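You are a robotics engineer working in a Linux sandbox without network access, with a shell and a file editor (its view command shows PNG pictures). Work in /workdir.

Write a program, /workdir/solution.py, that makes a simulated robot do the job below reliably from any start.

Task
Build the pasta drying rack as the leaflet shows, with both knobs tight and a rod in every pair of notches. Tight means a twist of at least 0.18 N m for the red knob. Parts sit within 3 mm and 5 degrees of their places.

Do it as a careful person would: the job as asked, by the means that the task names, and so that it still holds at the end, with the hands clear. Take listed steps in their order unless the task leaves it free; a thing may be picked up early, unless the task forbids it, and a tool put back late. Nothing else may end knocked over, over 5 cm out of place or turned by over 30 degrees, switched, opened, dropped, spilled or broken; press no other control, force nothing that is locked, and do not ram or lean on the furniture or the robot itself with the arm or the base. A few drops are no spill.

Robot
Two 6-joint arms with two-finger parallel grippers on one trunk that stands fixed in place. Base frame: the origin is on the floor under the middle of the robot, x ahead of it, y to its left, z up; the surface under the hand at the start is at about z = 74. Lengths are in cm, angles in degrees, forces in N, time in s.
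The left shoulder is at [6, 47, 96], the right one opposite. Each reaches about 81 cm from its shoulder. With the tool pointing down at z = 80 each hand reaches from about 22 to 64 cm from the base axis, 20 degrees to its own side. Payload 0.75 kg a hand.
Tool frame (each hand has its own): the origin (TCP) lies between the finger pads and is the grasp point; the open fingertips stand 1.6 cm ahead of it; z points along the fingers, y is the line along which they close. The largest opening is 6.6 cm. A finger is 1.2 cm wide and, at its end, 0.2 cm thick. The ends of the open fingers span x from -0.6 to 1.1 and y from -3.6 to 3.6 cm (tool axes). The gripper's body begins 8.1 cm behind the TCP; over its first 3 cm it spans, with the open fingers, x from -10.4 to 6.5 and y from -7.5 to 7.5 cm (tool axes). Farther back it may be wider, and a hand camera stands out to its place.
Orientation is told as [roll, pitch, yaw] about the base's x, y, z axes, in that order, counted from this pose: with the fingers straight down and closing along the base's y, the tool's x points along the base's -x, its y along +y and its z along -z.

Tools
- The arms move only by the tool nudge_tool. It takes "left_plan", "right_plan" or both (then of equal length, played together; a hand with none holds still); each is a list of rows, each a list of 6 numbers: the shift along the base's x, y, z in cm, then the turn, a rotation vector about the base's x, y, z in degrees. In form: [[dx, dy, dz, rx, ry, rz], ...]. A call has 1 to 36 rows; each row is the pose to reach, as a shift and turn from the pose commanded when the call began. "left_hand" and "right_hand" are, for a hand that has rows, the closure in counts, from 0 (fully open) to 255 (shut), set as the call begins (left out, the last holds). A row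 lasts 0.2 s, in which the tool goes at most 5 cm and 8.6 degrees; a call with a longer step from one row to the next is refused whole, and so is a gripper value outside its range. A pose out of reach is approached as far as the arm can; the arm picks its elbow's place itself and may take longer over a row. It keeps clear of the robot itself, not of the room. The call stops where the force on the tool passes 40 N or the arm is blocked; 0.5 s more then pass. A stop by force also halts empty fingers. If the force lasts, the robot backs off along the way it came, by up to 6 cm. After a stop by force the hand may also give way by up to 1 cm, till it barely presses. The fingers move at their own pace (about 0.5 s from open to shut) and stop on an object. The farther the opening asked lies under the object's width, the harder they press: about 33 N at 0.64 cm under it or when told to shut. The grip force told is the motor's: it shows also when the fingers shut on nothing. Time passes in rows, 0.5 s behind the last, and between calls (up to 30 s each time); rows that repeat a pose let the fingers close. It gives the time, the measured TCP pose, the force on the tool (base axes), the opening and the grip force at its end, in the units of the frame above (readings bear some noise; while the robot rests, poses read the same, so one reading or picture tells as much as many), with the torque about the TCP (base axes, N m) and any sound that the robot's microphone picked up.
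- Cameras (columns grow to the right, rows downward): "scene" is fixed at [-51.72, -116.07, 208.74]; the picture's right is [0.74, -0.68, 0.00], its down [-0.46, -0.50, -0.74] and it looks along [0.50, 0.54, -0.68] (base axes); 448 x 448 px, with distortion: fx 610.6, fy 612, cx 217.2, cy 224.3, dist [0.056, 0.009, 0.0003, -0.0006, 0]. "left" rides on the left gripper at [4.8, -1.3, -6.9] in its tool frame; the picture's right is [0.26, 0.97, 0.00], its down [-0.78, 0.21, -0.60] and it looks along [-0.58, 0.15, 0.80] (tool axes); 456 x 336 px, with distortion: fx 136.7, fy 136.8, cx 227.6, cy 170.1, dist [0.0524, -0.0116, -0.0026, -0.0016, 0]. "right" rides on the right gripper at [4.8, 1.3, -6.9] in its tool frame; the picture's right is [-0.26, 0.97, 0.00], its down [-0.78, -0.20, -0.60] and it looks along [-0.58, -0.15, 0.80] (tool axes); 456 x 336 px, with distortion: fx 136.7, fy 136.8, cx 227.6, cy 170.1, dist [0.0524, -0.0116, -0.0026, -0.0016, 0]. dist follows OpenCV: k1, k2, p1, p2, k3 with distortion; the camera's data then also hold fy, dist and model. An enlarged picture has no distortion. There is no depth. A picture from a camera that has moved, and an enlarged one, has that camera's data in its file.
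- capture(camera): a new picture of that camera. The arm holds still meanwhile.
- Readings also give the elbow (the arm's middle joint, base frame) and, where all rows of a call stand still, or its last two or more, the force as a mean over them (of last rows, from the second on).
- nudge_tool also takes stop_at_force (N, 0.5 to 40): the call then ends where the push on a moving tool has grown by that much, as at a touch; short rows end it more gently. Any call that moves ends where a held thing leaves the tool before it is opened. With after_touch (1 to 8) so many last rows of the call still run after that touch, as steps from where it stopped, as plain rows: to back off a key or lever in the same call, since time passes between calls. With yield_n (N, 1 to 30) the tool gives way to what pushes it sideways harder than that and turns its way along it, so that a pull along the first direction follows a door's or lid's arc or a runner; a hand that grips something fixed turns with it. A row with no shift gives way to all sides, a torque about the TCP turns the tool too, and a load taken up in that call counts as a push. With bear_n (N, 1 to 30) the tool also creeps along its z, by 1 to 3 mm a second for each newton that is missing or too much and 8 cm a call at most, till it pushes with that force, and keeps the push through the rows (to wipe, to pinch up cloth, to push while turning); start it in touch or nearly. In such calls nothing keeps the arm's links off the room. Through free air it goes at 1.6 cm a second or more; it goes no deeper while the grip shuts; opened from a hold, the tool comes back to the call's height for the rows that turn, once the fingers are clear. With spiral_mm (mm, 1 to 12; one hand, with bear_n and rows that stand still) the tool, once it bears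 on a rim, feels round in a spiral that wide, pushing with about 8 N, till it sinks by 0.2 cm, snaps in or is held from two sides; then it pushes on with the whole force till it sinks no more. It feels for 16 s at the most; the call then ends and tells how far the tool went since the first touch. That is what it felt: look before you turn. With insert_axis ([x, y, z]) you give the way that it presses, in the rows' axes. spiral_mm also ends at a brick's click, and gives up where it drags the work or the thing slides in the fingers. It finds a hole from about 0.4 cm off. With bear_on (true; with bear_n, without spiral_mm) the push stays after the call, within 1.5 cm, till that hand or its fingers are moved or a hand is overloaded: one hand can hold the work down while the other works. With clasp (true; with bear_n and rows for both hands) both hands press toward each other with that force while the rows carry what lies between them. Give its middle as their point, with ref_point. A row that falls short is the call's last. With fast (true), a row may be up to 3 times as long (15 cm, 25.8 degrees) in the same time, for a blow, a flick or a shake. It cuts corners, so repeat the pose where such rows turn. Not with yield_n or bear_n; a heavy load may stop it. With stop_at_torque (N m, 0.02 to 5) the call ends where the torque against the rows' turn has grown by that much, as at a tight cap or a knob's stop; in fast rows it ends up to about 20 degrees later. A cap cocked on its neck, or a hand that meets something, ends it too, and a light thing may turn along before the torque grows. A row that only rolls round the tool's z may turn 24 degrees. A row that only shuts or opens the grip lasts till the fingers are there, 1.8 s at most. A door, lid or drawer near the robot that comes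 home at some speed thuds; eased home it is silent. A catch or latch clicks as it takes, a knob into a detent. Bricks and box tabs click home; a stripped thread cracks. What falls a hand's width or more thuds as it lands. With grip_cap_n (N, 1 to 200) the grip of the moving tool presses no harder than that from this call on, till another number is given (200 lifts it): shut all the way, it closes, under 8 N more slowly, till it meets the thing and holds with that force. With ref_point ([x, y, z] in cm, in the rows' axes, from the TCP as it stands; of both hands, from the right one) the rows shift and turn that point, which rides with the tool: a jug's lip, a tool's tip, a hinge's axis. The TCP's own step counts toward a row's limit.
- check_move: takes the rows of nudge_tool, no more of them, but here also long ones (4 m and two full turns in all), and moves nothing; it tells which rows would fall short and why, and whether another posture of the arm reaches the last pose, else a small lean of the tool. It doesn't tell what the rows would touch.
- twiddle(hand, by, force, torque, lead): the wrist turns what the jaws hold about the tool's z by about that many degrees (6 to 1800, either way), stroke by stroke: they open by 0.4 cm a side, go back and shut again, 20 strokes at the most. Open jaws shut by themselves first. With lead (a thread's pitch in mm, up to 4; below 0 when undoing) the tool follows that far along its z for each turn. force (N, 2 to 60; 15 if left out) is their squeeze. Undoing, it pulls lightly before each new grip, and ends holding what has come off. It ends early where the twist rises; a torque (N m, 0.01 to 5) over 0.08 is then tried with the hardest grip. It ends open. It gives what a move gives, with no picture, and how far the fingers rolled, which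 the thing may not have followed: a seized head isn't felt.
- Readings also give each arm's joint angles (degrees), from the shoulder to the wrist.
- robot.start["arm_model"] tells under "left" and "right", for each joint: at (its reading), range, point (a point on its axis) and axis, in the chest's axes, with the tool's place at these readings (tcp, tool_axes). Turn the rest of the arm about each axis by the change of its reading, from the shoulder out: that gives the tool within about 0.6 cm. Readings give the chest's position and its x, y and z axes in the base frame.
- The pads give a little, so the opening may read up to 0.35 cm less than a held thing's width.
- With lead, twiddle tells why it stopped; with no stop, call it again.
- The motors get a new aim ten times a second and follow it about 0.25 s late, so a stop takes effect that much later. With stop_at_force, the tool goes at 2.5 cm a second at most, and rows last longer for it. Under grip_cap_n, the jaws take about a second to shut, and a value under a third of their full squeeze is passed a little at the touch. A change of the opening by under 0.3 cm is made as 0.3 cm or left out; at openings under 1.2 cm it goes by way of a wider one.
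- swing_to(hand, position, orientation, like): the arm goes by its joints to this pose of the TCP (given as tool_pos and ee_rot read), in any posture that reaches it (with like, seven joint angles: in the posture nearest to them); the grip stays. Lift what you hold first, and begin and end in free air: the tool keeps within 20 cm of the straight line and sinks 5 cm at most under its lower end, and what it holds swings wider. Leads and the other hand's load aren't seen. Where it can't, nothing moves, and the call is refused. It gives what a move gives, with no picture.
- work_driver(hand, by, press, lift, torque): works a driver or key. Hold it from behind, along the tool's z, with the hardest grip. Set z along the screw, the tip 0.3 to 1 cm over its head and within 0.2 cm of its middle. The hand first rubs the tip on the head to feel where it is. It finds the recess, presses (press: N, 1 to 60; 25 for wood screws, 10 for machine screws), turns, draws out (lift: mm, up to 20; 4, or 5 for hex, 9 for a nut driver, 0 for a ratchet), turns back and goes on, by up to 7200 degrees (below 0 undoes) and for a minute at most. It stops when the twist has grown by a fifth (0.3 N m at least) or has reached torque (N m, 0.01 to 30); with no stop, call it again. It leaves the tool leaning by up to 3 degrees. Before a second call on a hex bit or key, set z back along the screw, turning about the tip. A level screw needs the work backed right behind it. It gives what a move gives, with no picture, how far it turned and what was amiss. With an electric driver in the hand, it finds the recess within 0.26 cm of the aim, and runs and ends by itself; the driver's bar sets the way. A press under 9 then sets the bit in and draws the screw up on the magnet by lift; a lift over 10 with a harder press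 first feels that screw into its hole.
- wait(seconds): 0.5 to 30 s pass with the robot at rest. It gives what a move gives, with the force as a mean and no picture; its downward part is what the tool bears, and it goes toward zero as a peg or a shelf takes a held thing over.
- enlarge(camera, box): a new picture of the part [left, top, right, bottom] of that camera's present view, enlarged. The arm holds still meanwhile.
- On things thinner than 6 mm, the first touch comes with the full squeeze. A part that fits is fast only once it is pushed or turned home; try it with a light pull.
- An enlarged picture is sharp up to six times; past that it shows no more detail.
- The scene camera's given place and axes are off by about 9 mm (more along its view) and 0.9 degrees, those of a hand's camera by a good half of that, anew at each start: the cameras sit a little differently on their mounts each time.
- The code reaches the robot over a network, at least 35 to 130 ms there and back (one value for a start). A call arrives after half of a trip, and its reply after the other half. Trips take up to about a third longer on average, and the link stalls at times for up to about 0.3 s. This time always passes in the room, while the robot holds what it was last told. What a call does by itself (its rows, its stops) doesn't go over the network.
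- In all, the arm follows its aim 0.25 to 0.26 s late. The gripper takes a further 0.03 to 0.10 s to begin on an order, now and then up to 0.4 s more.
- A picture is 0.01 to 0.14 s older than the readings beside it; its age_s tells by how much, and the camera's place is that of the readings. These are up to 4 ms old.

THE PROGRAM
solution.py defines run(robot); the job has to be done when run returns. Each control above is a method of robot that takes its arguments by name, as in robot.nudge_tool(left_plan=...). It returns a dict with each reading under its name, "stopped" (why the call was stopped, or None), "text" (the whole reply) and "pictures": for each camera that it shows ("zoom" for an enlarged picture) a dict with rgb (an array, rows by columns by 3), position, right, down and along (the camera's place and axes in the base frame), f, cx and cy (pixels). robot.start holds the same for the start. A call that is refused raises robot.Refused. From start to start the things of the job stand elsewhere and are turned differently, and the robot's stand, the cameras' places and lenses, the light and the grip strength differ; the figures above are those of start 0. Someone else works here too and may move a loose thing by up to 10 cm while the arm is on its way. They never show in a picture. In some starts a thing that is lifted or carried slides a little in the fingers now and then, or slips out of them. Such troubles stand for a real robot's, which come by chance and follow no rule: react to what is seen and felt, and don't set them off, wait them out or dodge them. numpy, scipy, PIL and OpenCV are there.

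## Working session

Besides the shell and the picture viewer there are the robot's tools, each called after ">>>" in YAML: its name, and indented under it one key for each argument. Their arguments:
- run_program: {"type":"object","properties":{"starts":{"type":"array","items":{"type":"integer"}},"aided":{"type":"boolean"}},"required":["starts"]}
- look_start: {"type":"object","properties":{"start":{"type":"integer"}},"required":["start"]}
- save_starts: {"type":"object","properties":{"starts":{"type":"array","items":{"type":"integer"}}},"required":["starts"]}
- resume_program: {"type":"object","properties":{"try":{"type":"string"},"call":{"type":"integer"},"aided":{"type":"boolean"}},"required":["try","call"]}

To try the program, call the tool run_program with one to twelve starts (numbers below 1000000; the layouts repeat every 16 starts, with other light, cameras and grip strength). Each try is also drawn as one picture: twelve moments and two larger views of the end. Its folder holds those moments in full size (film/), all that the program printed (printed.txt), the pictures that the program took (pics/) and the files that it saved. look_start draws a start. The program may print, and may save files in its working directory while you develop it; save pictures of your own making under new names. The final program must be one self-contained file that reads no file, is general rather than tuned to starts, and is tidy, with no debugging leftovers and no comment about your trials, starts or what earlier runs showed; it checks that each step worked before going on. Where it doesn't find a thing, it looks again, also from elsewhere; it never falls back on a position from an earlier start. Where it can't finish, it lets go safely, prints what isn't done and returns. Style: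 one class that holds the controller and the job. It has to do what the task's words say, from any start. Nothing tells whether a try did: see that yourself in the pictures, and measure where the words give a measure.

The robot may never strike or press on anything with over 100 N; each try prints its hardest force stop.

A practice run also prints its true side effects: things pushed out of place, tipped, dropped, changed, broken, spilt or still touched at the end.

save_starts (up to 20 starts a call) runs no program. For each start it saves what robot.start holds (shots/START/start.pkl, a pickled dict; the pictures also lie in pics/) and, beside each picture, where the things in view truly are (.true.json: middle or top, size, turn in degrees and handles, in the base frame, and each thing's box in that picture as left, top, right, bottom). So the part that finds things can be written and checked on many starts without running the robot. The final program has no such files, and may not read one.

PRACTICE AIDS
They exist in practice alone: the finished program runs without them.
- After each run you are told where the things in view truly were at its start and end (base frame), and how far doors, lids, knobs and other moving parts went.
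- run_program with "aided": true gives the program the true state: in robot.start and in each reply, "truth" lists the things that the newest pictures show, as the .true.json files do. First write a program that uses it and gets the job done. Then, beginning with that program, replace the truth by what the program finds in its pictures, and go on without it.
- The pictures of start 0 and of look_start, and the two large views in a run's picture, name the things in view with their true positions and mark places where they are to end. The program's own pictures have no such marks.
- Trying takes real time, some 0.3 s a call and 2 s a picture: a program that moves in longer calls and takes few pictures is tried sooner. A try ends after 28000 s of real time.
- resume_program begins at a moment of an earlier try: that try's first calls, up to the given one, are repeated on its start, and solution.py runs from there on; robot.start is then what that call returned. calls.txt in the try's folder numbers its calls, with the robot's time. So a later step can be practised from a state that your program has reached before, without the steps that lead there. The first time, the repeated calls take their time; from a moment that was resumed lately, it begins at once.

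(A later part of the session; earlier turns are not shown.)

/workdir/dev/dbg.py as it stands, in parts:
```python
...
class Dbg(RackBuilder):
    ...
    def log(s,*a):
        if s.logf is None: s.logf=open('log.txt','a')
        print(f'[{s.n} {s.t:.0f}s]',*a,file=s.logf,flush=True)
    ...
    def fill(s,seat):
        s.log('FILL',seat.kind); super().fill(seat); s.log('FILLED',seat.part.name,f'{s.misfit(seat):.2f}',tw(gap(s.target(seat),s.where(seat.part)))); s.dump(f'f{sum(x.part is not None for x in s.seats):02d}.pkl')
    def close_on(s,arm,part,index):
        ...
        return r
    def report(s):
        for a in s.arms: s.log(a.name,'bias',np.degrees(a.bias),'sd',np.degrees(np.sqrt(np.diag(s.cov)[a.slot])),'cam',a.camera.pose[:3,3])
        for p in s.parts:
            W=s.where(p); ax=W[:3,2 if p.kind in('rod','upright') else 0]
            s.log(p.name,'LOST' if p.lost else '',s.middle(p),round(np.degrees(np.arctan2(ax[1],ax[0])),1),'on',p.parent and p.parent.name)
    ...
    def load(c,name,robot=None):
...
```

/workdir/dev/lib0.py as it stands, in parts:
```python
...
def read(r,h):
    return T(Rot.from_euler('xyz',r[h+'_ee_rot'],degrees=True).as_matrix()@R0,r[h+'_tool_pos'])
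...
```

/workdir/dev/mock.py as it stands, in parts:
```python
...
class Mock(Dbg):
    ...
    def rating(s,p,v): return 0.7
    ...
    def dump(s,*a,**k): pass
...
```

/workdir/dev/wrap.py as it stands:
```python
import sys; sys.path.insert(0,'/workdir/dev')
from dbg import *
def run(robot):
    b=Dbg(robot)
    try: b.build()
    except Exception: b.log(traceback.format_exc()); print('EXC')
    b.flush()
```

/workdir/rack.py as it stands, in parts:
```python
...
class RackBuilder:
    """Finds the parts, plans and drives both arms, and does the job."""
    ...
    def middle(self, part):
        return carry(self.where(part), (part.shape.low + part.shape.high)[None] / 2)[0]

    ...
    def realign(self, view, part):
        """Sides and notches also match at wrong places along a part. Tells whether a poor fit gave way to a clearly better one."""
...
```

View /tmp/m1.png

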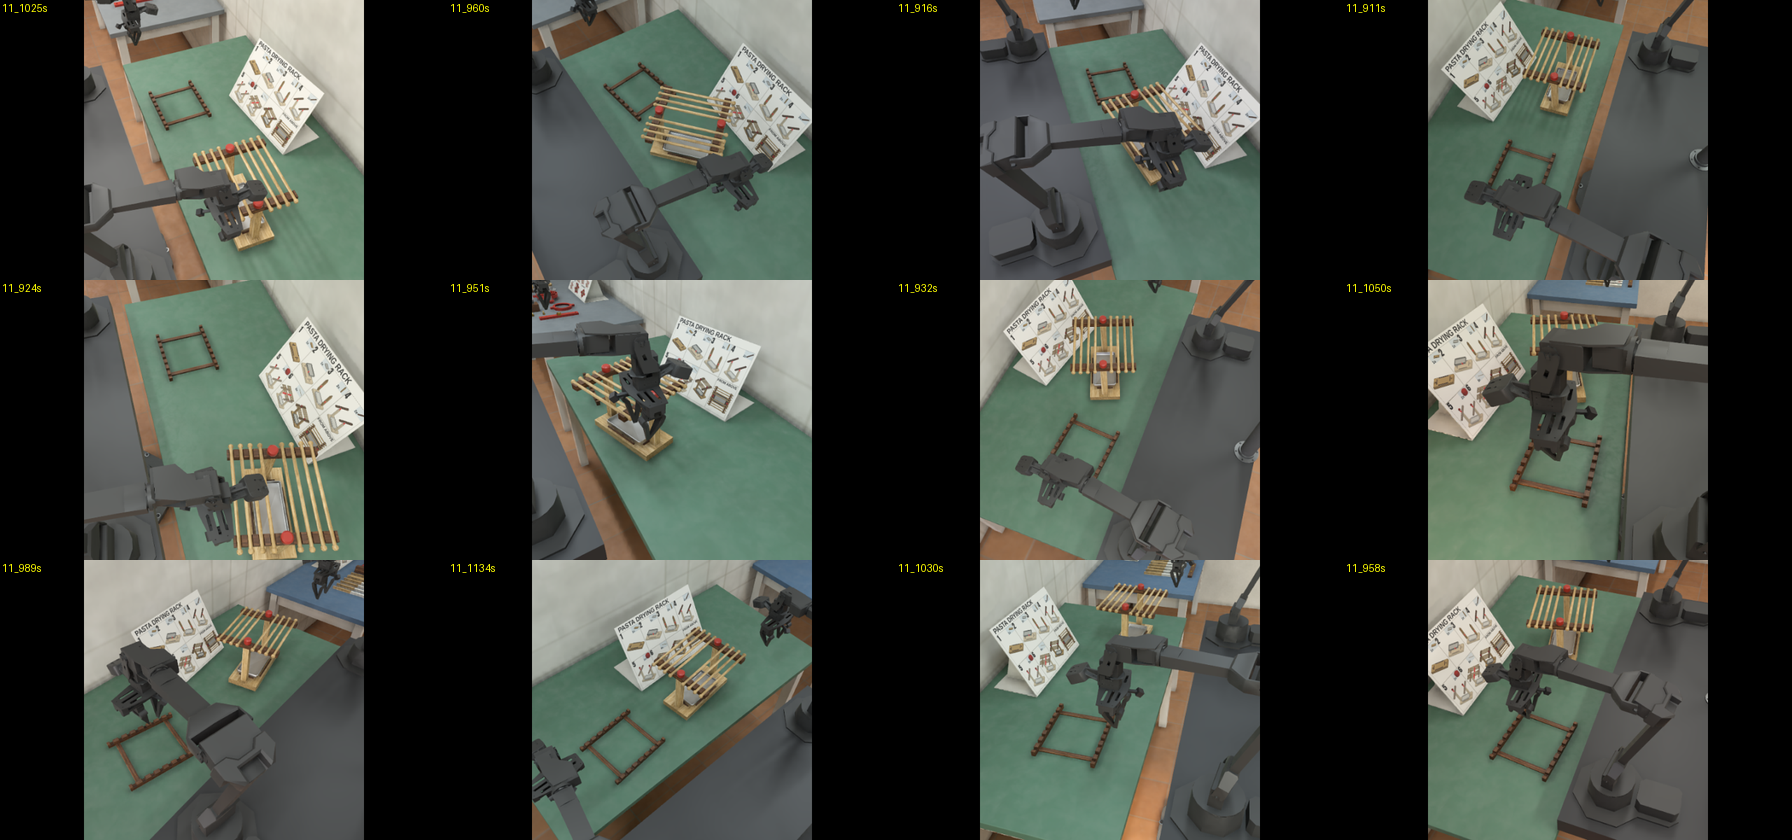

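```bash
cd /workdir; cat > /tmp/st.py <<'E'
import re,glob,numpy as np
for f in sorted(glob.glob('/workdir/runs/055_start*/log.txt')):
    T=open(f).read(); out=[]; ins=[]
    last=T[T.rfind('INSPECT\n'):]
    for m in re.finditer(r'seat (rod \d) ([\d.]+) own \[(.*?)\] base \[(.*?)\]',last):
        ins.append(float(m[4].split()[2]))
    fl=[float(m[2]) for m in re.finditer(r'FILLED (rod \d) ([\d.]+)',T)]
    print(f.split('/')[-2][9:],'filled',np.array(fl),'inspect axial',np.array(ins))
E
python3 /tmp/st.py; awk '/FILL rod/{n++} n==2' runs/055_start74/log.txt | sed 's/  */ /g' | cut -c1-135 | tail -42; cat runs/056_start85/calls.txt | awk '{print $NF}' | sort | uniq -c
```

```text
59 filled [0.1  0.09 0.06 0.05 0.07 0.07 0.05 0.08] inspect axial [-0.1  -0.11  0.09 -0.06  0.11 -0.03  0.05  0.11]
61 filled [0.07 0.06 0.12 0.12 0.07 0.08 0.06 0.05] inspect axial [ 0.12 -0.08  0.16 -0.08  0.02 -0.02  0.1   0.  ]
69 filled [0.03 0.11 0.04 0.09 0.12 0.1  0.09 0.12] inspect axial [-0.03 -0.17  0.06 -0.1   0.12  0.02  0.02  0.07]
70 filled [0.11 0.14 0.09 0.05 0.05 0.06 0.04 0.13] inspect axial [ 0.09 -0.    0.12 -0.04  0.07 -0.17  0.    0.12]
71 filled [0.07 0.2  0.14 0.12 0.12 0.15 0.05 0.04] inspect axial [ 0.02  0.11  0.13  0.01  0.02 -0.15 -0.05 -0.01]
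72 filled [0.11 0.07 0.12 0.14 0.04 0.12 0.1  0.05] inspect axial [ 0.1  -0.16  0.01 -0.09 -0.02 -0.08 -0.08  0.02]
73 filled [0.29 0.24 0.16 0.13 0.08 0.09 0.05 0.11] inspect axial [-0.02 -0.05 -0.06 -0.03 -0.05 -0.02  0.   -0.15]
74 filled [0.04 0.09 0.11 0.09 0.07 0.13 0.05 0.05] inspect axial [ 0.07 -0.12 -0.04 -0.09  0.05  0.09  0.09  0.08]
75 filled [] inspect axial []
76 filled [0.11 0.13 0.04 0.13 0.05 0.02 0.04 0.08] inspect axial [ 0.09 -0.17  0.02 -0.19  0.05 -0.02 -0.04  0.04]
77 filled [0.11 0.12 0.06 0.15 0.14 0.08 0.11 0.06] inspect axial [-0.07 -0.04 -0.02 -0.03  0.1   0.05  0.08 -0.02]
78 filled [0.14 0.11 0.09 0.16 0.08 0.12 0.05 0.14] inspect axial [ 0.26 -0.1   0.18 -0.06  0.02  0.01 -0.03 -0.09]
[442 619s] gripped 0.62
[443 621s] drive left 5 1.4s at [35.94 23.95 82.21] miss [ 0.01 0.03 -0.03 -0.01 -0.04 0.06] q [ 0.04 0.01 0.07 0.02 -0.11 -0.04] F [-0
[444 621s] v 110 rod 7 OK q=0.85/0.50 n=113 d [ 0.21 0. -0.03 0. -1.71 -0.02]
[445 623s] drive left 10 2.1s at [29.95 13.69 93.06] miss [ 0.04 -0.05 0.07 0.27 0.06 -0.28] q [-0.05 0.22 -0.47 0.13 0.51 0.17] F [-0.
[446 623s] v 111 rod 7 OK q=0.83/0.50 n=91 d [ 0.13 0.01 0.03 0.05 0.07 -0.22]
[446 623s] GRASP right rod 7 46
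[449 630s] drive right 45 7.5s at [38.12 0.46 92.75] miss [ 0.04 0.02 0.48 0.62 -0.39 0.13] q [-0.11 -0.33 -0.03 -0.29 -0.36 0.19] F [1
[449 630s] settled True [ 0.04 0.02 0.5 0.62 -0.39 0.13]
[450 630s] v 112 rod 7 OK q=0.87/0.50 n=255 d [-0.06 -0.01 -0.06 -0.06 -0.01 0.05]
[451 632s] drive right 3 1.4s at [40.02 3.19 93.45] miss [ 0.08 0.07 -0.02 0.27 -0.22 -0.06] q [-0.01 0.33 -0.27 0.08 -0.4 -0.09] F [-3
[451 632s] settled True [ 0.08 0.07 -0.01 0.27 -0.22 -0.06]
[452 632s] v 113 rod 7 OK q=0.87/0.50 n=242 d [-0.03 -0.03 0.03 0.45 0.03 -0. ]
[453 634s] drive right 2 1.9s at [41.5 5.39 93.36] miss [ 0.04 -0.04 0.01 -0.1 0.19 -0.19] q [ 0.02 -0.11 0.03 0.28 0.27 -0.09] F [-3.2
[453 634s] settled True [ 0.04 -0.04 0. -0.1 0.19 -0.19]
[454 634s] gripped 0.67
[456 637s] drive left 5 1.4s at [30.09 13.8 99.62] miss [-0.07 0.01 -0.16 -0.24 -0.08 0.11] q [-0.03 -0.2 0.59 -0.08 -0.63 -0.11] F [-0
[457 639s] drive left 20 2.3s at [ 33.05 42.13 104.25] miss [-0.05 0.17 -0.25 -0.12 0.82 0.12] q [ 0.52 0.41 0.11 -0.27 0.27 0.42] F [6
[458 639s] v 114 rod 7 OK q=0.85/0.50 n=126 d [ 0.01 0.06 0. -0.14 0.02 0.06]
[461 646s] drive right 35 6.2s at [ 37.58 -36.84 99.48] miss [-0.29 -0.21 -0.15 -0.17 0.86 0.03] q [-0.25 0.01 0.29 0.1 0.58 -0.3 ] F [
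[462 647s] drive right 1 1.0s at [ 37.31 -37.1 98.28] miss [-0.01 0.06 0.25 0.03 -0.52 -0.07] q [ 0.17 -0.43 -0.01 -0.13 -0.06 0.27] F 
[463 647s] v 115 rod 7 OK q=0.86/0.50 n=98 d [ 0.03 -0.01 0. 0.02 -0.88 -0.06]
[463 647s] v 115 base 1 OK q=0.42/0.26 n=41 d [ 0. 0.14 0.05 0.08 -0. 0.03]
[463 647s] v 115 tray 1 OK q=0.87/0.50 n=157 d [-0.01 0.18 0.1 0.15 0.1 -0.06]
[463 647s] v 115 bearer 1 OK q=0.87/0.53 n=73 d [ 0.01 0. -0.06 -0.03 -0.13 0.02]
[464 649s] drive right 2 2.0s at [ 37.36 -37.13 96.92] miss [0.01 0.09 0.04 0.13 0. 0.27] q [ 0.07 0.02 -0.09 0.13 0.05 -0.24] F [0.6, 
[464 649s] settled True [-0.03 0.09 0.05 0.13 0. 0.27]
[465 649s] v 116 rod 7 OK q=0.87/0.50 n=98 d [ 0.08 0. 0. -0.01 -0.06 0.06]
[465 649s] v 116 base 1 OK q=0.87/0.50 n=16 d [-0. 0.03 0.01 0.03 -0. 0.01]
[465 649s] v 116 tray 1 OK q=0.88/0.50 n=145 d [ 0. 0.1 0.04 -0.01 0.03 -0. ]
[465 649s] v 116 bearer 1 OK q=0.87/0.54 n=69 d [-0.01 0. 0.02 -0.05 0.03 0.03]
[466 650s] drive right 1 1.5s at [ 37.32 -37.01 96.63] miss [ 0.07 -0.03 -0.06 -0.12 -0.13 -0.13] q [ 0. 0.08 0.03 -0.16 -0.2 0.18] F [
[466 650s] settled True [ 0.08 -0.03 -0.07 -0.12 -0.13 -0.13]
[467 651s] drive right 1 1.1s at [ 37.45 -37.08 95.37] miss [-0.06 0.03 -0. 0.15 0.09 -0.08] q [-0.02 -0.06 0.08 0.18 0.02 0. ] F [0.2,
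[467 651s] settled True [-0.05 0.03 0.02 0.15 0.09 -0.08]
[467 651s] LOWERED rod True [ 0.05 -0.03 0.13 -0.15 -0.09 0.08] radial [-0.03 -0.05]
[469 654s] drive right 5 1.5s at [ 37.33 -37.29 101.48] miss [ 0.12 0.04 -0.13 -0.06 0.19 -0.13] q [ 0.01 0.4 -0.2 -0. -0. 0.14] F [1.9
[470 654s] v 117 base 1 OK q=0.85/0.50 n=73 d [ 0.05 -0.06 -0.03 -0.02 -0.05 -0.07]
[470 654s] v 117 tray 1 OK q=0.86/0.50 n=151 d [-0.01 0.02 0.02 0.11 0.11 -0.1 ]
[470 654s] v 117 bearer 1 OK q=0.86/0.52 n=73 d [-0.03 -0.02 -0.05 0.01 -0.02 -0.03]
[470 654s] v 117 rod 7 OK q=0.84/0.50 n=256 d [ 0.05 0.03 -0.03 0.01 -0.21 0.02]
[470 654s] FILLED rod 7 0.09 [ 0.01 0.06 -0.02 -0.29 -0.03 0.02]
[470 654s] DUMP f09.pkl call 470
    211 enlarge
    508 nudge_tool
     16 swing_to
```

```bash
cd /workdir/dev; python3 -c "
import json,glob
f=glob.glob('/workdir/shots/0/pics/*.true.json')+glob.glob('/workdir/shots/0/*.true.json'); d=json.load(open(f[0])); print(json.dumps(d)[:500])"
python3 - <<'E'
s=open('dbg.py').read()
s=s.replace("""s.dump(f'f{sum(x.part is not None for x in s.seats):02d}.pkl')""","""s.dump(f'f{sum(x.part is not None for x in s.seats):02d}.pkl'); s.truth and s.log('TRUE',[(t['name'],t['centre']) for t in s.truth if t['centre'][2]>90 or t['name']=='rack base'])""")
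s=s.replace("""    def report(s):""","""    def realign(s,view,part):
        m=s.middle(part); ok=super().realign(view,part)
        if ok: s.log('REALIGNED',part.name,s.middle(part)-m)
        return ok
    def find_again(s,view,part):
        try: super().find_again(view,part)
        finally: s.log('  AGAIN',view and view.id,part.name,'%.2f'%RackBuilder.rating(s,part,[view]) if view else '')
    def report(s):""")
open('dbg.py','w').write(s)
E
python3 mock.py 027_start17; cd ..; cp rack.py /tmp/rack_056.py; cp rack.py dev/rack_056.py; cp dev/wrap.py solution.py; rm -f runs/055_start{59,61,70,71,74,78}/views.pkl; df -h /workdir | tail -1
```

```text
{"time_s": 0.0, "things": [{"name": "rack base", "centre": [47.5, -8.9, 75.5], "size": [28.0, 13.0, 3.1], "yaw": -83.0, "tilt": 0, "foot_top_z": [74.0, 77.1], "box": [168, 210, 261, 262]}, {"name": "flour tray", "centre": [40.9, -53.6, 74.9], "size": [18.0, 10.0, 1.8], "yaw": -103.0, "tilt": 0, "foot_top_z": [74.0, 75.8], "box": [274, 291, 341, 352]}, {"name": "square upright", "centre": [34.9, -30.6, 75.3], "size": [2.6, 2.6, 21.5], "yaw": -80.0, "tilt": 90, "foot_top_z": [74.0, 76.6], "box": [
027_start17 ok cpu 15s sim 509s calls 499 pics 162 grasps 28 lays 4 slides 1
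/dev/vda        252G  6.6G   75G   9% /
```

>>> run_program:
  starts: [85,87,200,201,202,203,204,205,206,207,208,213]
  aided: true

```text
start 85: the program ran to its end; ended at 952 s after 691 calls; force stops 0; side effects: none; picture: runs/057_start85/film.png
truly, at the start (base frame, cm): rack base middle [47.8, -9.2, 75.5], turned -88.0 degrees; flour tray middle [46.1, -50.0, 74.9], turned -70.0 degrees; square upright middle [46.4, -30.7, 75.3], turned -93.0 degrees; notched bearer middle [24.0, -7.8, 74.9], turned -89.0 degrees; square upright middle [40.9, -35.8, 75.3], turned -90.0 degrees; notched bearer middle [30.7, -8.8, 74.9], turned -89.0 degrees; drying rod middle [37.3, 32.1, 75.6], turned -1.0 degrees; drying rod middle [45.7, 40.2, 74.7], turned -175.0 degrees; drying rod middle [37.1, 25.7, 75.6], turned -1.0 degrees; drying rod middle [37.1, 22.5, 75.6], turned -1.0 degrees; drying rod middle [37.0, 19.3, 75.6], turned -1.0 degrees; drying rod middle [36.9, 16.1, 75.6], turned -1.0 degrees; drying rod middle [36.9, 12.9, 75.6], turned -1.0 degrees; drying rod middle [36.8, 9.7, 75.6], turned -1.0 degrees; red knob middle [25.9, -36.5, 75.1], turned -164.0 degrees; red knob middle [24.2, -43.2, 75.1], turned -142.0 degrees
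truly, at the end (base frame, cm): rack base middle [44.0, -20.1, 75.5], turned -74.0 degrees; flour tray middle [44.2, -20.2, 77.5], turned -74.0 degrees; square upright middle [40.8, -9.0, 85.4], turned -72.0 degrees; notched bearer middle [40.8, -9.0, 94.5], turned -165.0 degrees; square upright middle [47.2, -31.1, 85.4], turned -73.0 degrees; notched bearer middle [47.2, -31.1, 94.5], turned 15.0 degrees; drying rod middle [49.8, -18.4, 95.0], turned 106.0 degrees; drying rod middle [47.0, -19.1, 95.0], turned 106.0 degrees; drying rod middle [55.1, -16.9, 95.0], turned -74.0 degrees; drying rod middle [32.8, -23.2, 95.0], turned -74.0 degrees; drying rod middle [52.4, -17.6, 95.0], turned -74.0 degrees; drying rod middle [35.5, -22.4, 95.0], turned -74.0 degrees; drying rod middle [38.2, -21.7, 95.0], turned 106.0 degrees; drying rod middle [40.9, -20.9, 95.0], turned 106.0 degrees; red knob middle [47.2, -31.1, 96.5], turned -64.0 degrees; red knob middle [40.8, -9.0, 96.5], turned -130.0 degrees
218 knob 2 has slid in the fingers
The rack is built.

start 87: the program ran to its end; ended at 1172 s after 837 calls; force stops 0; side effects: none; picture: runs/057_start87/film.png
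truly, at the start (base frame, cm): rack base middle [52.7, -20.5, 75.5], turned -99.0 degrees; flour tray middle [64.0, -67.7, 74.9], turned 13.0 degrees; square upright middle [52.6, -40.2, 75.3], turned -98.0 degrees; notched bearer middle [31.9, -11.8, 74.9], turned -94.0 degrees; square upright middle [45.8, -49.4, 75.3], turned -80.0 degrees; notched bearer middle [39.5, -18.9, 74.9], turned -90.0 degrees; drying rod middle [52.2, 34.7, 74.7], turned -8.0 degrees; drying rod middle [47.9, 19.3, 75.6], turned 8.0 degrees; drying rod middle [48.4, 16.1, 75.6], turned 8.0 degrees; drying rod middle [48.8, 12.9, 75.6], turned 8.0 degrees; drying rod middle [49.2, 9.8, 75.6], turned 8.0 degrees; drying rod middle [49.6, 6.6, 75.6], turned 8.0 degrees; drying rod middle [50.1, 3.4, 75.6], turned 8.0 degrees; drying rod middle [50.5, 0.2, 75.6], turned 8.0 degrees; red knob middle [37.5, -57.5, 75.1], turned 11.0 degrees; red knob middle [35.2, -36.3, 75.1], turned 7.0 degrees
truly, at the end (base frame, cm): rack base middle [48.7, -28.0, 75.5], turned -85.0 degrees; flour tray middle [48.8, -28.1, 77.5], turned 95.0 degrees; square upright middle [49.7, -39.4, 85.4], turned -84.0 degrees; notched bearer middle [47.6, -16.5, 94.5], turned -175.0 degrees; square upright middle [47.6, -16.5, 85.4], turned -83.0 degrees; notched bearer middle [49.7, -39.4, 94.5], turned -175.0 degrees; drying rod middle [54.7, -27.3, 95.0], turned -85.0 degrees; drying rod middle [42.7, -28.6, 95.0], turned -85.0 degrees; drying rod middle [37.2, -29.2, 95.0], turned -85.0 degrees; drying rod middle [60.3, -26.9, 95.0], turned -85.0 degrees; drying rod middle [40.0, -28.8, 95.0], turned -85.0 degrees; drying rod middle [57.5, -27.1, 95.0], turned -85.0 degrees; drying rod middle [45.5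, -28.2, 95.0], turned -85.0 degrees; drying rod middle [51.9, -27.7, 95.0], turned -85.0 degrees; red knob middle [47.6, -16.5, 96.5], turned 132.0 degrees; red knob middle [49.7, -39.4, 96.5], turned 36.0 degrees
97 tray 1 seems not to sit
221 bearer 1 is not where it was
The rack is built.

start 200: the program ran to its end; ended at 1143 s after 863 calls; force stops 0; side effects: none; picture: runs/057_start200/film.png
truly, at the start (base frame, cm): rack base middle [62.4, -9.8, 75.5], turned 85.0 degrees; flour tray middle [57.1, -53.3, 74.9], turned 93.0 degrees; square upright middle [55.0, -30.3, 75.3], turned -100.0 degrees; notched bearer middle [33.0, -22.5, 74.9], turned -84.0 degrees; square upright middle [54.7, -38.7, 75.3], turned -90.0 degrees; notched bearer middle [43.4, -8.7, 74.9], turned -97.0 degrees; drying rod middle [52.6, 31.6, 75.6], turned 3.0 degrees; drying rod middle [52.8, 28.4, 75.6], turned 3.0 degrees; drying rod middle [55.7, 42.4, 74.7], turned -9.0 degrees; drying rod middle [53.1, 22.0, 75.6], turned 3.0 degrees; drying rod middle [53.2, 18.8, 75.6], turned 3.0 degrees; drying rod middle [53.4, 15.6, 75.6], turned 3.0 degrees; drying rod middle [53.5, 12.4, 75.6], turned 3.0 degrees; drying rod middle [53.7, 9.2, 75.6], turned 3.0 degrees; red knob middle [39.8, -31.2, 75.1], turned -77.0 degrees; red knob middle [50.3, -6.4, 75.1], turned 122.0 degrees
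truly, at the end (base frame, cm): rack base middle [50.9, -57.4, 75.5], turned 79.0 degrees; flour tray middle [50.7, -57.4, 77.5], turned 79.0 degrees; square upright middle [48.6, -68.6, 85.4], turned -100.0 degrees; notched bearer middle [48.6, -68.6, 94.5], turned 168.0 degrees; square upright middle [53.1, -46.1, 85.4], turned -100.0 degrees; notched bearer middle [53.1, -46.1, 94.5], turned -12.0 degrees; drying rod middle [47.8, -56.7, 95.0], turned 79.0 degrees; drying rod middle [42.3, -55.6, 95.0], turned -101.0 degrees; drying rod middle [56.8, -58.6, 95.0], turned 79.0 degrees; drying rod middle [59.5, -59.2, 95.0], turned -101.0 degrees; drying rod middle [62.2, -59.6, 95.0], turned 79.0 degrees; drying rod middle [39.6, -55.0, 95.0], turned 79.0 degrees; drying rod middle [54.0, -58.1, 95.0], turned -101.0 degrees; drying rod middle [45.0, -56.2, 95.0], turned -101.0 degrees; red knob middle [48.6, -68.6, 96.5], turned -121.0 degrees; red knob middle [53.1, -46.1, 96.5], turned 95.0 degrees
230 bearer 1 seems not to sit
281 bearer 1 does not show in the right hand
302 the base is not in sight
324 the base is not in sight
The rack is built.

start 201: the program ran to its end; ended at 968 s after 718 calls; force stops 0; side effects: none; picture: runs/057_start201/film.png
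truly, at the start (base frame, cm): rack base middle [41.0, -2.1, 75.5], turned -92.0 degrees; flour tray middle [66.5, -40.6, 74.9], turned -130.0 degrees; square upright middle [43.3, -21.8, 75.3], turned -89.0 degrees; notched bearer middle [24.3, 1.7, 74.9], turned -97.0 degrees; square upright middle [38.2, -28.6, 75.3], turned -84.0 degrees; notched bearer middle [30.8, -1.0, 74.9], turned -90.0 degrees; drying rod middle [37.7, 42.7, 75.6], turned -6.0 degrees; drying rod middle [34.8, 49.3, 74.7], turned 175.0 degrees; drying rod middle [37.0, 36.3, 75.6], turned -6.0 degrees; drying rod middle [36.7, 33.2, 75.6], turned -6.0 degrees; drying rod middle [36.3, 30.0, 75.6], turned -6.0 degrees; drying rod middle [36.0, 26.8, 75.6], turned -6.0 degrees; drying rod middle [35.7, 23.6, 75.6], turned -6.0 degrees; drying rod middle [35.3, 20.4, 75.6], turned -6.0 degrees; red knob middle [24.2, -37.8, 75.1], turned 158.0 degrees; red knob middle [45.2, -48.0, 75.1], turned -121.0 degrees
truly, at the end (base frame, cm): rack base middle [43.6, -23.2, 75.5], turned -77.0 degrees; flour tray middle [43.8, -23.3, 77.5], turned 103.0 degrees; square upright middle [41.1, -11.9, 85.4], turned -76.0 degrees; notched bearer middle [46.1, -34.4, 94.5], turned -167.0 degrees; square upright middle [46.1, -34.4, 85.4], turned -76.0 degrees; notched bearer middle [41.1, -11.9, 94.5], turned 12.0 degrees; drying rod middle [37.7, -24.5, 95.0], turned 103.0 degrees; drying rod middle [46.8, -22.5, 95.0], turned 103.0 degrees; drying rod middle [52.1, -21.1, 95.0], turned -77.0 degrees; drying rod middle [35.1, -25.1, 95.0], turned -77.0 degrees; drying rod middle [54.9, -20.5, 95.0], turned -77.0 degrees; drying rod middle [32.3, -25.8, 95.0], turned -77.0 degrees; drying rod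 middle [49.5, -21.7, 95.0], turned 103.0 degrees; drying rod middle [40.4, -23.8, 95.0], turned 103.0 degrees; red knob middle [46.1, -34.4, 96.5], turned -67.0 degrees; red knob middle [41.1, -11.9, 96.5], turned -24.0 degrees
57 base 1 is not where it was
The rack is built.

start 202: the program ran to its end; ended at 977 s after 709 calls; force stops 0; side effects: none; picture: runs/057_start202/film.png
truly, at the start (base frame, cm): rack base middle [47.6, -15.1, 75.5], turned 94.0 degrees; flour tray middle [40.2, -58.0, 74.9], turned -96.0 degrees; square upright middle [53.7, -35.9, 75.3], turned -91.0 degrees; notched bearer middle [27.0, -19.7, 74.9], turned -103.0 degrees; square upright middle [47.7, -42.0, 75.3], turned -91.0 degrees; notched bearer middle [34.7, -12.3, 74.9], turned -89.0 degrees; drying rod middle [42.4, 30.5, 75.6], turned 1.0 degrees; drying rod middle [42.4, 27.3, 75.6], turned 1.0 degrees; drying rod middle [42.5, 24.1, 75.6], turned 1.0 degrees; drying rod middle [42.5, 20.9, 75.6], turned 1.0 degrees; drying rod middle [42.6, 17.7, 75.6], turned 1.0 degrees; drying rod middle [42.6, 14.5, 75.6], turned 1.0 degrees; drying rod middle [42.7, 11.3, 75.6], turned 1.0 degrees; drying rod middle [42.7, 8.1, 75.6], turned 1.0 degrees; red knob middle [36.6, -30.0, 75.1], turned -101.0 degrees; red knob middle [28.6, -48.2, 75.1], turned 102.0 degrees
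truly, at the end (base frame, cm): rack base middle [48.0, -29.0, 75.5], turned 97.0 degrees; flour tray middle [48.2, -29.1, 77.5], turned -83.0 degrees; square upright middle [46.6, -17.6, 85.4], turned -82.0 degrees; notched bearer middle [46.6, -17.6, 94.5], turned -174.0 degrees; square upright middle [49.4, -40.4, 85.4], turned -82.0 degrees; notched bearer middle [49.4, -40.4, 94.5], turned 7.0 degrees; drying rod middle [42.0, -29.7, 95.0], turned -83.0 degrees; drying rod middle [54.0, -28.3, 95.0], turned -83.0 degrees; drying rod middle [36.5, -30.3, 95.0], turned -83.0 degrees; drying rod middle [59.5, -27.5, 95.0], turned -83.0 degrees; drying rod middle [56.8, -28.0, 95.0], turned -83.0 degrees; drying rod middle [39.3, -30.1, 95.0], turned -83.0 degrees; drying rod middle [51.1, -28.6, 95.0], turned -83.0 degrees; drying rod middle [44.8, -29.4, 95.0], turned -83.0 degrees; red knob middle [49.4, -40.4, 96.5], turned 112.0 degrees; red knob middle [46.6, -17.6, 96.5], turned 165.0 degrees
26 upright 1 is not where it was
The rack is built.

start 203: the program ran to its end; ended at 1010 s after 762 calls; force stops 0; side effects: none; picture: runs/057_start203/film.png
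truly, at the start (base frame, cm): rack base middle [55.5, -1.0, 75.5], turned -82.0 degrees; flour tray middle [63.4, -43.0, 74.9], turned 66.0 degrees; square upright middle [52.4, -22.0, 75.3], turned -88.0 degrees; notched bearer middle [35.0, -1.4, 74.9], turned -90.0 degrees; square upright middle [53.6, -27.7, 75.3], turned -97.0 degrees; notched bearer middle [42.4, 0.3, 74.9], turned -88.0 degrees; drying rod middle [44.8, 40.9, 75.6], turned 1.0 degrees; drying rod middle [61.3, 50.1, 74.7], turned 0.0 degrees; drying rod middle [44.8, 34.5, 75.6], turned 1.0 degrees; drying rod middle [44.9, 31.3, 75.6], turned 1.0 degrees; drying rod middle [44.9, 28.1, 75.6], turned 1.0 degrees; drying rod middle [44.9, 24.9, 75.6], turned 1.0 degrees; drying rod middle [45.0, 21.7, 75.6], turned 1.0 degrees; drying rod middle [45.0, 18.5, 75.6], turned 1.0 degrees; red knob middle [35.1, -18.9, 75.1], turned -122.0 degrees; red knob middle [45.3, -34.2, 75.1], turned 37.0 degrees
truly, at the end (base frame, cm): rack base middle [47.5, -31.7, 75.5], turned -93.0 degrees; flour tray middle [47.6, -31.9, 77.5], turned -93.0 degrees; square upright middle [46.9, -43.2, 85.4], turned -92.0 degrees; notched bearer middle [46.9, -43.2, 94.5], turned -4.0 degrees; square upright middle [48.1, -20.3, 85.4], turned -92.0 degrees; notched bearer middle [48.1, -20.3, 94.5], turned 176.0 degrees; drying rod middle [50.7, -32.0, 95.0], turned 87.0 degrees; drying rod middle [44.3, -31.6, 95.0], turned -93.0 degrees; drying rod middle [59.1, -32.4, 95.0], turned -93.0 degrees; drying rod middle [35.9, -31.0, 95.0], turned -93.0 degrees; drying rod middle [56.3, -32.2, 95.0], turned -93.0 degrees; drying rod middle [38.8, -31.2, 95.0], turned -93.0 degrees; drying rod middle [53.5,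 -32.2, 95.0], turned -93.0 degrees; drying rod middle [41.5, -31.4, 95.0], turned -93.0 degrees; red knob middle [48.1, -20.3, 96.5], turned -129.0 degrees; red knob middle [46.9, -43.2, 96.5], turned 33.0 degrees
The rack is built.

start 204: the program ran to its end; ended at 1122 s after 825 calls; force stops 0; side effects: none; picture: runs/057_start204/film.png
truly, at the start (base frame, cm): rack base middle [42.8, 6.9, 75.5], turned 101.0 degrees; flour tray middle [55.9, -34.8, 74.9], turned -27.0 degrees; square upright middle [42.9, -14.6, 75.3], turned -80.0 degrees; notched bearer middle [23.3, 6.5, 74.9], turned -86.0 degrees; square upright middle [43.0, -21.0, 75.3], turned -89.0 degrees; notched bearer middle [29.1, 6.2, 74.9], turned -94.0 degrees; drying rod middle [48.6, 48.8, 75.6], turned 4.0 degrees; drying rod middle [48.8, 45.6, 75.6], turned 4.0 degrees; drying rod middle [47.7, 57.0, 74.7], turned -175.0 degrees; drying rod middle [49.2, 39.2, 75.6], turned 4.0 degrees; drying rod middle [49.5, 36.0, 75.6], turned 4.0 degrees; drying rod middle [49.7, 32.8, 75.6], turned 4.0 degrees; drying rod middle [49.9, 29.7, 75.6], turned 4.0 degrees; drying rod middle [50.1, 26.5, 75.6], turned 4.0 degrees; red knob middle [24.8, -23.3, 75.1], turned 26.0 degrees; red knob middle [26.1, -12.3, 75.1], turned 76.0 degrees
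truly, at the end (base frame, cm): rack base middle [38.0, -25.7, 75.5], turned 68.0 degrees; flour tray middle [38.0, -25.9, 77.5], turned 68.0 degrees; square upright middle [33.7, -36.4, 85.4], turned -20.0 degrees; notched bearer middle [42.3, -15.1, 94.5], turned -23.0 degrees; square upright middle [42.3, -15.1, 85.4], turned -111.0 degrees; notched bearer middle [33.7, -36.4, 94.5], turned -22.0 degrees; drying rod middle [46.1, -29.1, 95.0], turned -112.0 degrees; drying rod middle [29.9, -22.5, 95.0], turned -112.0 degrees; drying rod middle [41.0, -26.9, 95.0], turned 68.0 degrees; drying rod middle [35.0, -24.6, 95.0], turned -112.0 degrees; drying rod middle [48.8, -30.2, 95.0], turned -112.0 degrees; drying rod middle [27.3, -21.4, 95.0], turned 68.0 degrees; drying rod middle [32.5, -23.5, 95.0], turned -112.0 degrees; drying rod middle [43.5, -28.1, 95.0], turned -112.0 degrees; red knob middle [33.7, -36.4, 96.5], turned 116.0 degrees; red knob middle [42.3, -15.1, 96.5], turned 167.0 degrees
206 bearer 2 is not where it was
235 bearer 2 is not where it was
484 rod 3 slipped out of the left hand
587 rod 3 is not where it was
The rack is built.

start 205: the program ran to its end; ended at 1045 s after 770 calls; force stops 0; side effects: none; picture: runs/057_start205/film.png
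truly, at the start (base frame, cm): rack base middle [49.5, 6.9, 75.5], turned -84.0 degrees; flour tray middle [50.8, -30.6, 74.9], turned -4.0 degrees; square upright middle [45.8, -14.1, 75.3], turned -86.0 degrees; notched bearer middle [29.1, 1.4, 74.9], turned -79.0 degrees; square upright middle [52.6, -19.8, 75.3], turned -85.0 degrees; notched bearer middle [38.2, 6.8, 74.9], turned -92.0 degrees; drying rod middle [44.0, 47.7, 75.6], turned 0.0 degrees; drying rod middle [44.0, 44.5, 75.6], turned 0.0 degrees; drying rod middle [47.2, 52.5, 74.7], turned -4.0 degrees; drying rod middle [44.0, 38.1, 75.6], turned 0.0 degrees; drying rod middle [44.0, 34.9, 75.6], turned 0.0 degrees; drying rod middle [49.7, 60.6, 74.7], turned -7.0 degrees; drying rod middle [44.0, 28.5, 75.6], turned 0.0 degrees; drying rod middle [44.0, 25.3, 75.6], turned 0.0 degrees; red knob middle [35.2, -24.3, 75.1], turned -25.0 degrees; red knob middle [36.9, -35.6, 75.1], turned -135.0 degrees
truly, at the end (base frame, cm): rack base middle [49.6, -34.0, 75.5], turned -83.0 degrees; flour tray middle [49.8, -34.1, 77.5], turned 97.0 degrees; square upright middle [48.2, -22.6, 85.4], turned -83.0 degrees; notched bearer middle [48.2, -22.7, 94.5], turned 7.0 degrees; square upright middle [51.1, -45.5, 85.4], turned -81.0 degrees; notched bearer middle [51.1, -45.5, 94.5], turned -173.0 degrees; drying rod middle [46.4, -34.4, 95.0], turned 97.0 degrees; drying rod middle [52.8, -33.4, 95.0], turned 97.0 degrees; drying rod middle [58.4, -32.9, 95.0], turned -83.0 degrees; drying rod middle [38.1, -35.3, 95.0], turned -83.0 degrees; drying rod middle [61.2, -32.5, 95.0], turned -83.0 degrees; drying rod middle [40.9, -35.0, 95.0], turned -83.0 degrees; drying rod middle [43.6, -34.7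, 95.0], turned -83.0 degrees; drying rod middle [55.5, -33.1, 95.0], turned -83.0 degrees; red knob middle [48.2, -22.6, 96.5], turned 102.0 degrees; red knob middle [51.1, -45.5, 96.5], turned 80.0 degrees
595 rod 5 slipped out of the left hand
The rack is built.

start 206: the program ran to its end; ended at 1337 s after 920 calls; force stops 0; side effects: none; picture: runs/057_start206/film.png
truly, at the start (base frame, cm): rack base middle [48.9, -10.7, 75.5], turned 88.0 degrees; flour tray middle [53.5, -49.7, 74.9], turned -151.0 degrees; square upright middle [55.3, -30.8, 75.3], turned -91.0 degrees; notched bearer middle [27.6, -6.7, 74.9], turned -89.0 degrees; square upright middle [51.1, -37.8, 75.3], turned -92.0 degrees; notched bearer middle [37.0, -16.8, 74.9], turned -86.0 degrees; drying rod middle [41.6, 38.4, 74.7], turned 4.0 degrees; drying rod middle [45.4, 28.6, 75.6], turned 6.0 degrees; drying rod middle [45.7, 25.4, 75.6], turned 6.0 degrees; drying rod middle [46.0, 22.3, 75.6], turned 6.0 degrees; drying rod middle [46.4, 19.1, 75.6], turned 6.0 degrees; drying rod middle [46.7, 15.9, 75.6], turned 6.0 degrees; drying rod middle [47.0, 12.7, 75.6], turned 6.0 degrees; drying rod middle [47.4, 9.5, 75.6], turned 6.0 degrees; red knob middle [30.3, -30.5, 75.1], turned -136.0 degrees; red knob middle [34.2, -38.4, 75.1], turned 115.0 degrees
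truly, at the end (base frame, cm): rack base middle [44.9, -16.4, 75.5], turned 123.0 degrees; flour tray middle [44.7, -16.4, 77.5], turned -57.0 degrees; square upright middle [38.7, -6.8, 85.4], turned -57.0 degrees; notched bearer middle [38.7, -6.8, 94.5], turned -148.0 degrees; square upright middle [51.2, -26.1, 85.4], turned -56.0 degrees; notched bearer middle [51.2, -26.1, 94.5], turned 33.0 degrees; drying rod middle [42.3, -18.2, 95.0], turned 123.0 degrees; drying rod middle [50.0, -13.2, 95.0], turned -57.0 degrees; drying rod middle [37.4, -21.1, 95.0], turned 123.0 degrees; drying rod middle [35.2, -22.7, 95.0], turned -57.0 degrees; drying rod middle [54.6, -10.1, 95.0], turned -57.0 degrees; drying rod middle [52.3, -11.5, 95.0], turned -57.0 degrees; drying rod middle [39.9, -19.8, 95.0], turned -57.0 degrees; drying rod middle [47.5, -14.7, 95.0], turned -57.0 degrees; red knob middle [38.7, -6.8, 96.5], turned -171.0 degrees; red knob middle [51.2, -26.1, 96.5], turned 50.0 degrees
95 tray 1 seems not to sit
145 tray 1 slipped out of the right hand
192 tray 1 seems not to sit
255 tray 1 seems not to sit
The rack is built.

start 207: the program ran to its end; ended at 935 s after 669 calls; force stops 0; side effects: none; picture: runs/057_start207/film.png
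truly, at the start (base frame, cm): rack base middle [47.7, -10.3, 75.5], turned -49.0 degrees; flour tray middle [46.6, -49.5, 74.9], turned -147.0 degrees; square upright middle [38.4, -29.8, 75.3], turned -86.0 degrees; notched bearer middle [25.7, -4.0, 74.9], turned -87.0 degrees; square upright middle [39.1, -36.0, 75.3], turned -87.0 degrees; notched bearer middle [30.8, -11.0, 74.9], turned -90.0 degrees; drying rod middle [45.3, 46.9, 74.7], turned 148.0 degrees; drying rod middle [41.2, 29.3, 75.6], turned 8.0 degrees; drying rod middle [41.7, 26.1, 75.6], turned 8.0 degrees; drying rod middle [42.1, 23.0, 75.6], turned 8.0 degrees; drying rod middle [42.6, 19.8, 75.6], turned 8.0 degrees; drying rod middle [43.1, 16.6, 75.6], turned 8.0 degrees; drying rod middle [43.5, 13.5, 75.6], turned 8.0 degrees; drying rod middle [44.0, 10.3, 75.6], turned 8.0 degrees; red knob middle [28.0, -43.9, 75.1], turned 127.0 degrees; red knob middle [29.4, -51.7, 75.1], turned 135.0 degrees
truly, at the end (base frame, cm): rack base middle [43.2, -15.0, 75.5], turned -49.0 degrees; flour tray middle [43.0, -15.0, 77.5], turned 131.0 degrees; square upright middle [50.7, -23.7, 85.4], turned -47.0 degrees; notched bearer middle [50.7, -23.7, 94.5], turned 41.0 degrees; square upright middle [35.6, -6.4, 85.4], turned -48.0 degrees; notched bearer middle [35.6, -6.4, 94.5], turned -139.0 degrees; drying rod middle [40.8, -17.2, 95.0], turned -49.0 degrees; drying rod middle [47.7, -11.1, 95.0], turned -49.0 degrees; drying rod middle [36.4, -20.7, 95.0], turned -49.0 degrees; drying rod middle [49.8, -9.3, 95.0], turned 131.0 degrees; drying rod middle [52.0, -7.5, 95.0], turned 131.0 degrees; drying rod middle [34.4, -22.6, 95.0], turned 131.0 degrees; drying rod middle [45.5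, -12.8, 95.0], turned 131.0 degrees; drying rod middle [38.6, -18.9, 95.0], turned 131.0 degrees; red knob middle [35.6, -6.4, 96.5], turned -169.0 degrees; red knob middle [50.7, -23.7, 96.5], turned -160.0 degrees
The rack is built.

start 208: the program ran to its end; ended at 1094 s after 794 calls; force stops 0; side effects: none; picture: runs/057_start208/film.png
truly, at the start (base frame, cm): rack base middle [47.5, -8.9, 75.5], turned -83.0 degrees; flour tray middle [40.9, -53.6, 74.9], turned -103.0 degrees; square upright middle [34.9, -30.6, 75.3], turned -80.0 degrees; notched bearer middle [23.1, -11.3, 74.9], turned -89.0 degrees; square upright middle [42.8, -36.5, 75.3], turned -90.0 degrees; notched bearer middle [31.5, -9.8, 74.9], turned 84.0 degrees; drying rod middle [45.7, 39.5, 74.7], turned -170.0 degrees; drying rod middle [44.0, 28.8, 75.6], turned -2.0 degrees; drying rod middle [43.9, 25.6, 75.6], turned -2.0 degrees; drying rod middle [43.8, 22.4, 75.6], turned -2.0 degrees; drying rod middle [43.7, 19.2, 75.6], turned -2.0 degrees; drying rod middle [43.6, 16.0, 75.6], turned -2.0 degrees; drying rod middle [43.6, 12.8, 75.6], turned -2.0 degrees; drying rod middle [43.5, 9.6, 75.6], turned -2.0 degrees; red knob middle [28.8, -51.2, 75.1], turned 162.0 degrees; red knob middle [27.1, -46.1, 75.1], turned -177.0 degrees
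truly, at the end (base frame, cm): rack base middle [43.5, -21.8, 75.5], turned -79.0 degrees; flour tray middle [43.7, -21.9, 77.5], turned -79.0 degrees; square upright middle [41.4, -10.5, 85.4], turned -79.0 degrees; notched bearer middle [45.6, -33.1, 94.5], turned 10.0 degrees; square upright middle [45.6, -33.1, 85.4], turned -78.0 degrees; notched bearer middle [41.3, -10.5, 94.5], turned -170.0 degrees; drying rod middle [40.4, -22.4, 95.0], turned 101.0 degrees; drying rod middle [49.4, -20.7, 95.0], turned -79.0 degrees; drying rod middle [52.1, -20.2, 95.0], turned -79.0 degrees; drying rod middle [54.9, -19.7, 95.0], turned -79.0 degrees; drying rod middle [32.1, -23.9, 95.0], turned -79.0 degrees; drying rod middle [34.9, -23.4, 95.0], turned -79.0 degrees; drying rod middle [37.6, -22.9, 95.0], turned -79.0 degrees; drying rod middle [46.7, -21.2, 95.0], turned -79.0 degrees; red knob middle [45.6, -33.1, 96.5], turned -160.0 degrees; red knob middle [41.4, -10.5, 96.5], turned -141.0 degrees
76 bearer 1 is not where it was
100 bearer 1 is not where it was
126 bearer 1 is not where it was
288 bearer 1 slipped out of the right hand
The rack is built.

start 213: the program ran to its end; ended at 1027 s after 750 calls; force stops 0; side effects: none; picture: runs/057_start213/film.png
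truly, at the start (base frame, cm): rack base middle [47.8, -9.2, 75.5], turned -88.0 degrees; flour tray middle [46.1, -50.0, 74.9], turned -70.0 degrees; square upright middle [46.4, -30.7, 75.3], turned -93.0 degrees; notched bearer middle [24.0, -7.8, 74.9], turned -89.0 degrees; square upright middle [40.9, -35.8, 75.3], turned -90.0 degrees; notched bearer middle [30.7, -8.8, 74.9], turned -89.0 degrees; drying rod middle [37.3, 32.1, 75.6], turned -1.0 degrees; drying rod middle [45.7, 40.2, 74.7], turned -175.0 degrees; drying rod middle [37.1, 25.7, 75.6], turned -1.0 degrees; drying rod middle [37.1, 22.5, 75.6], turned -1.0 degrees; drying rod middle [37.0, 19.3, 75.6], turned -1.0 degrees; drying rod middle [36.9, 16.1, 75.6], turned -1.0 degrees; drying rod middle [36.9, 12.9, 75.6], turned -1.0 degrees; drying rod middle [36.8, 9.7, 75.6], turned -1.0 degrees; red knob middle [25.9, -36.5, 75.1], turned -164.0 degrees; red knob middle [24.2, -43.2, 75.1], turned -142.0 degrees
truly, at the end (base frame, cm): rack base middle [43.8, -18.9, 75.5], turned -74.0 degrees; flour tray middle [44.0, -19.0, 77.5], turned -74.0 degrees; square upright middle [47.0, -29.9, 85.4], turned -72.0 degrees; notched bearer middle [40.7, -7.8, 94.5], turned -165.0 degrees; square upright middle [40.7, -7.8, 85.4], turned -73.0 degrees; notched bearer middle [47.0, -29.9, 94.5], turned -164.0 degrees; drying rod middle [49.6, -17.3, 95.0], turned 106.0 degrees; drying rod middle [46.9, -18.1, 95.0], turned 106.0 degrees; drying rod middle [55.0, -15.8, 95.0], turned -74.0 degrees; drying rod middle [32.7, -22.1, 95.0], turned -74.0 degrees; drying rod middle [52.3, -16.5, 95.0], turned -74.0 degrees; drying rod middle [35.4, -21.4, 95.0], turned -74.0 degrees; drying rod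 middle [38.1, -20.6, 95.0], turned 106.0 degrees; drying rod middle [40.7, -19.9, 95.0], turned 106.0 degrees; red knob middle [47.0, -29.9, 96.5], turned -122.0 degrees; red knob middle [40.7, -7.8, 96.5], turned -9.0 degrees
651 rod 8 slipped out of the left hand
The rack is built.
```

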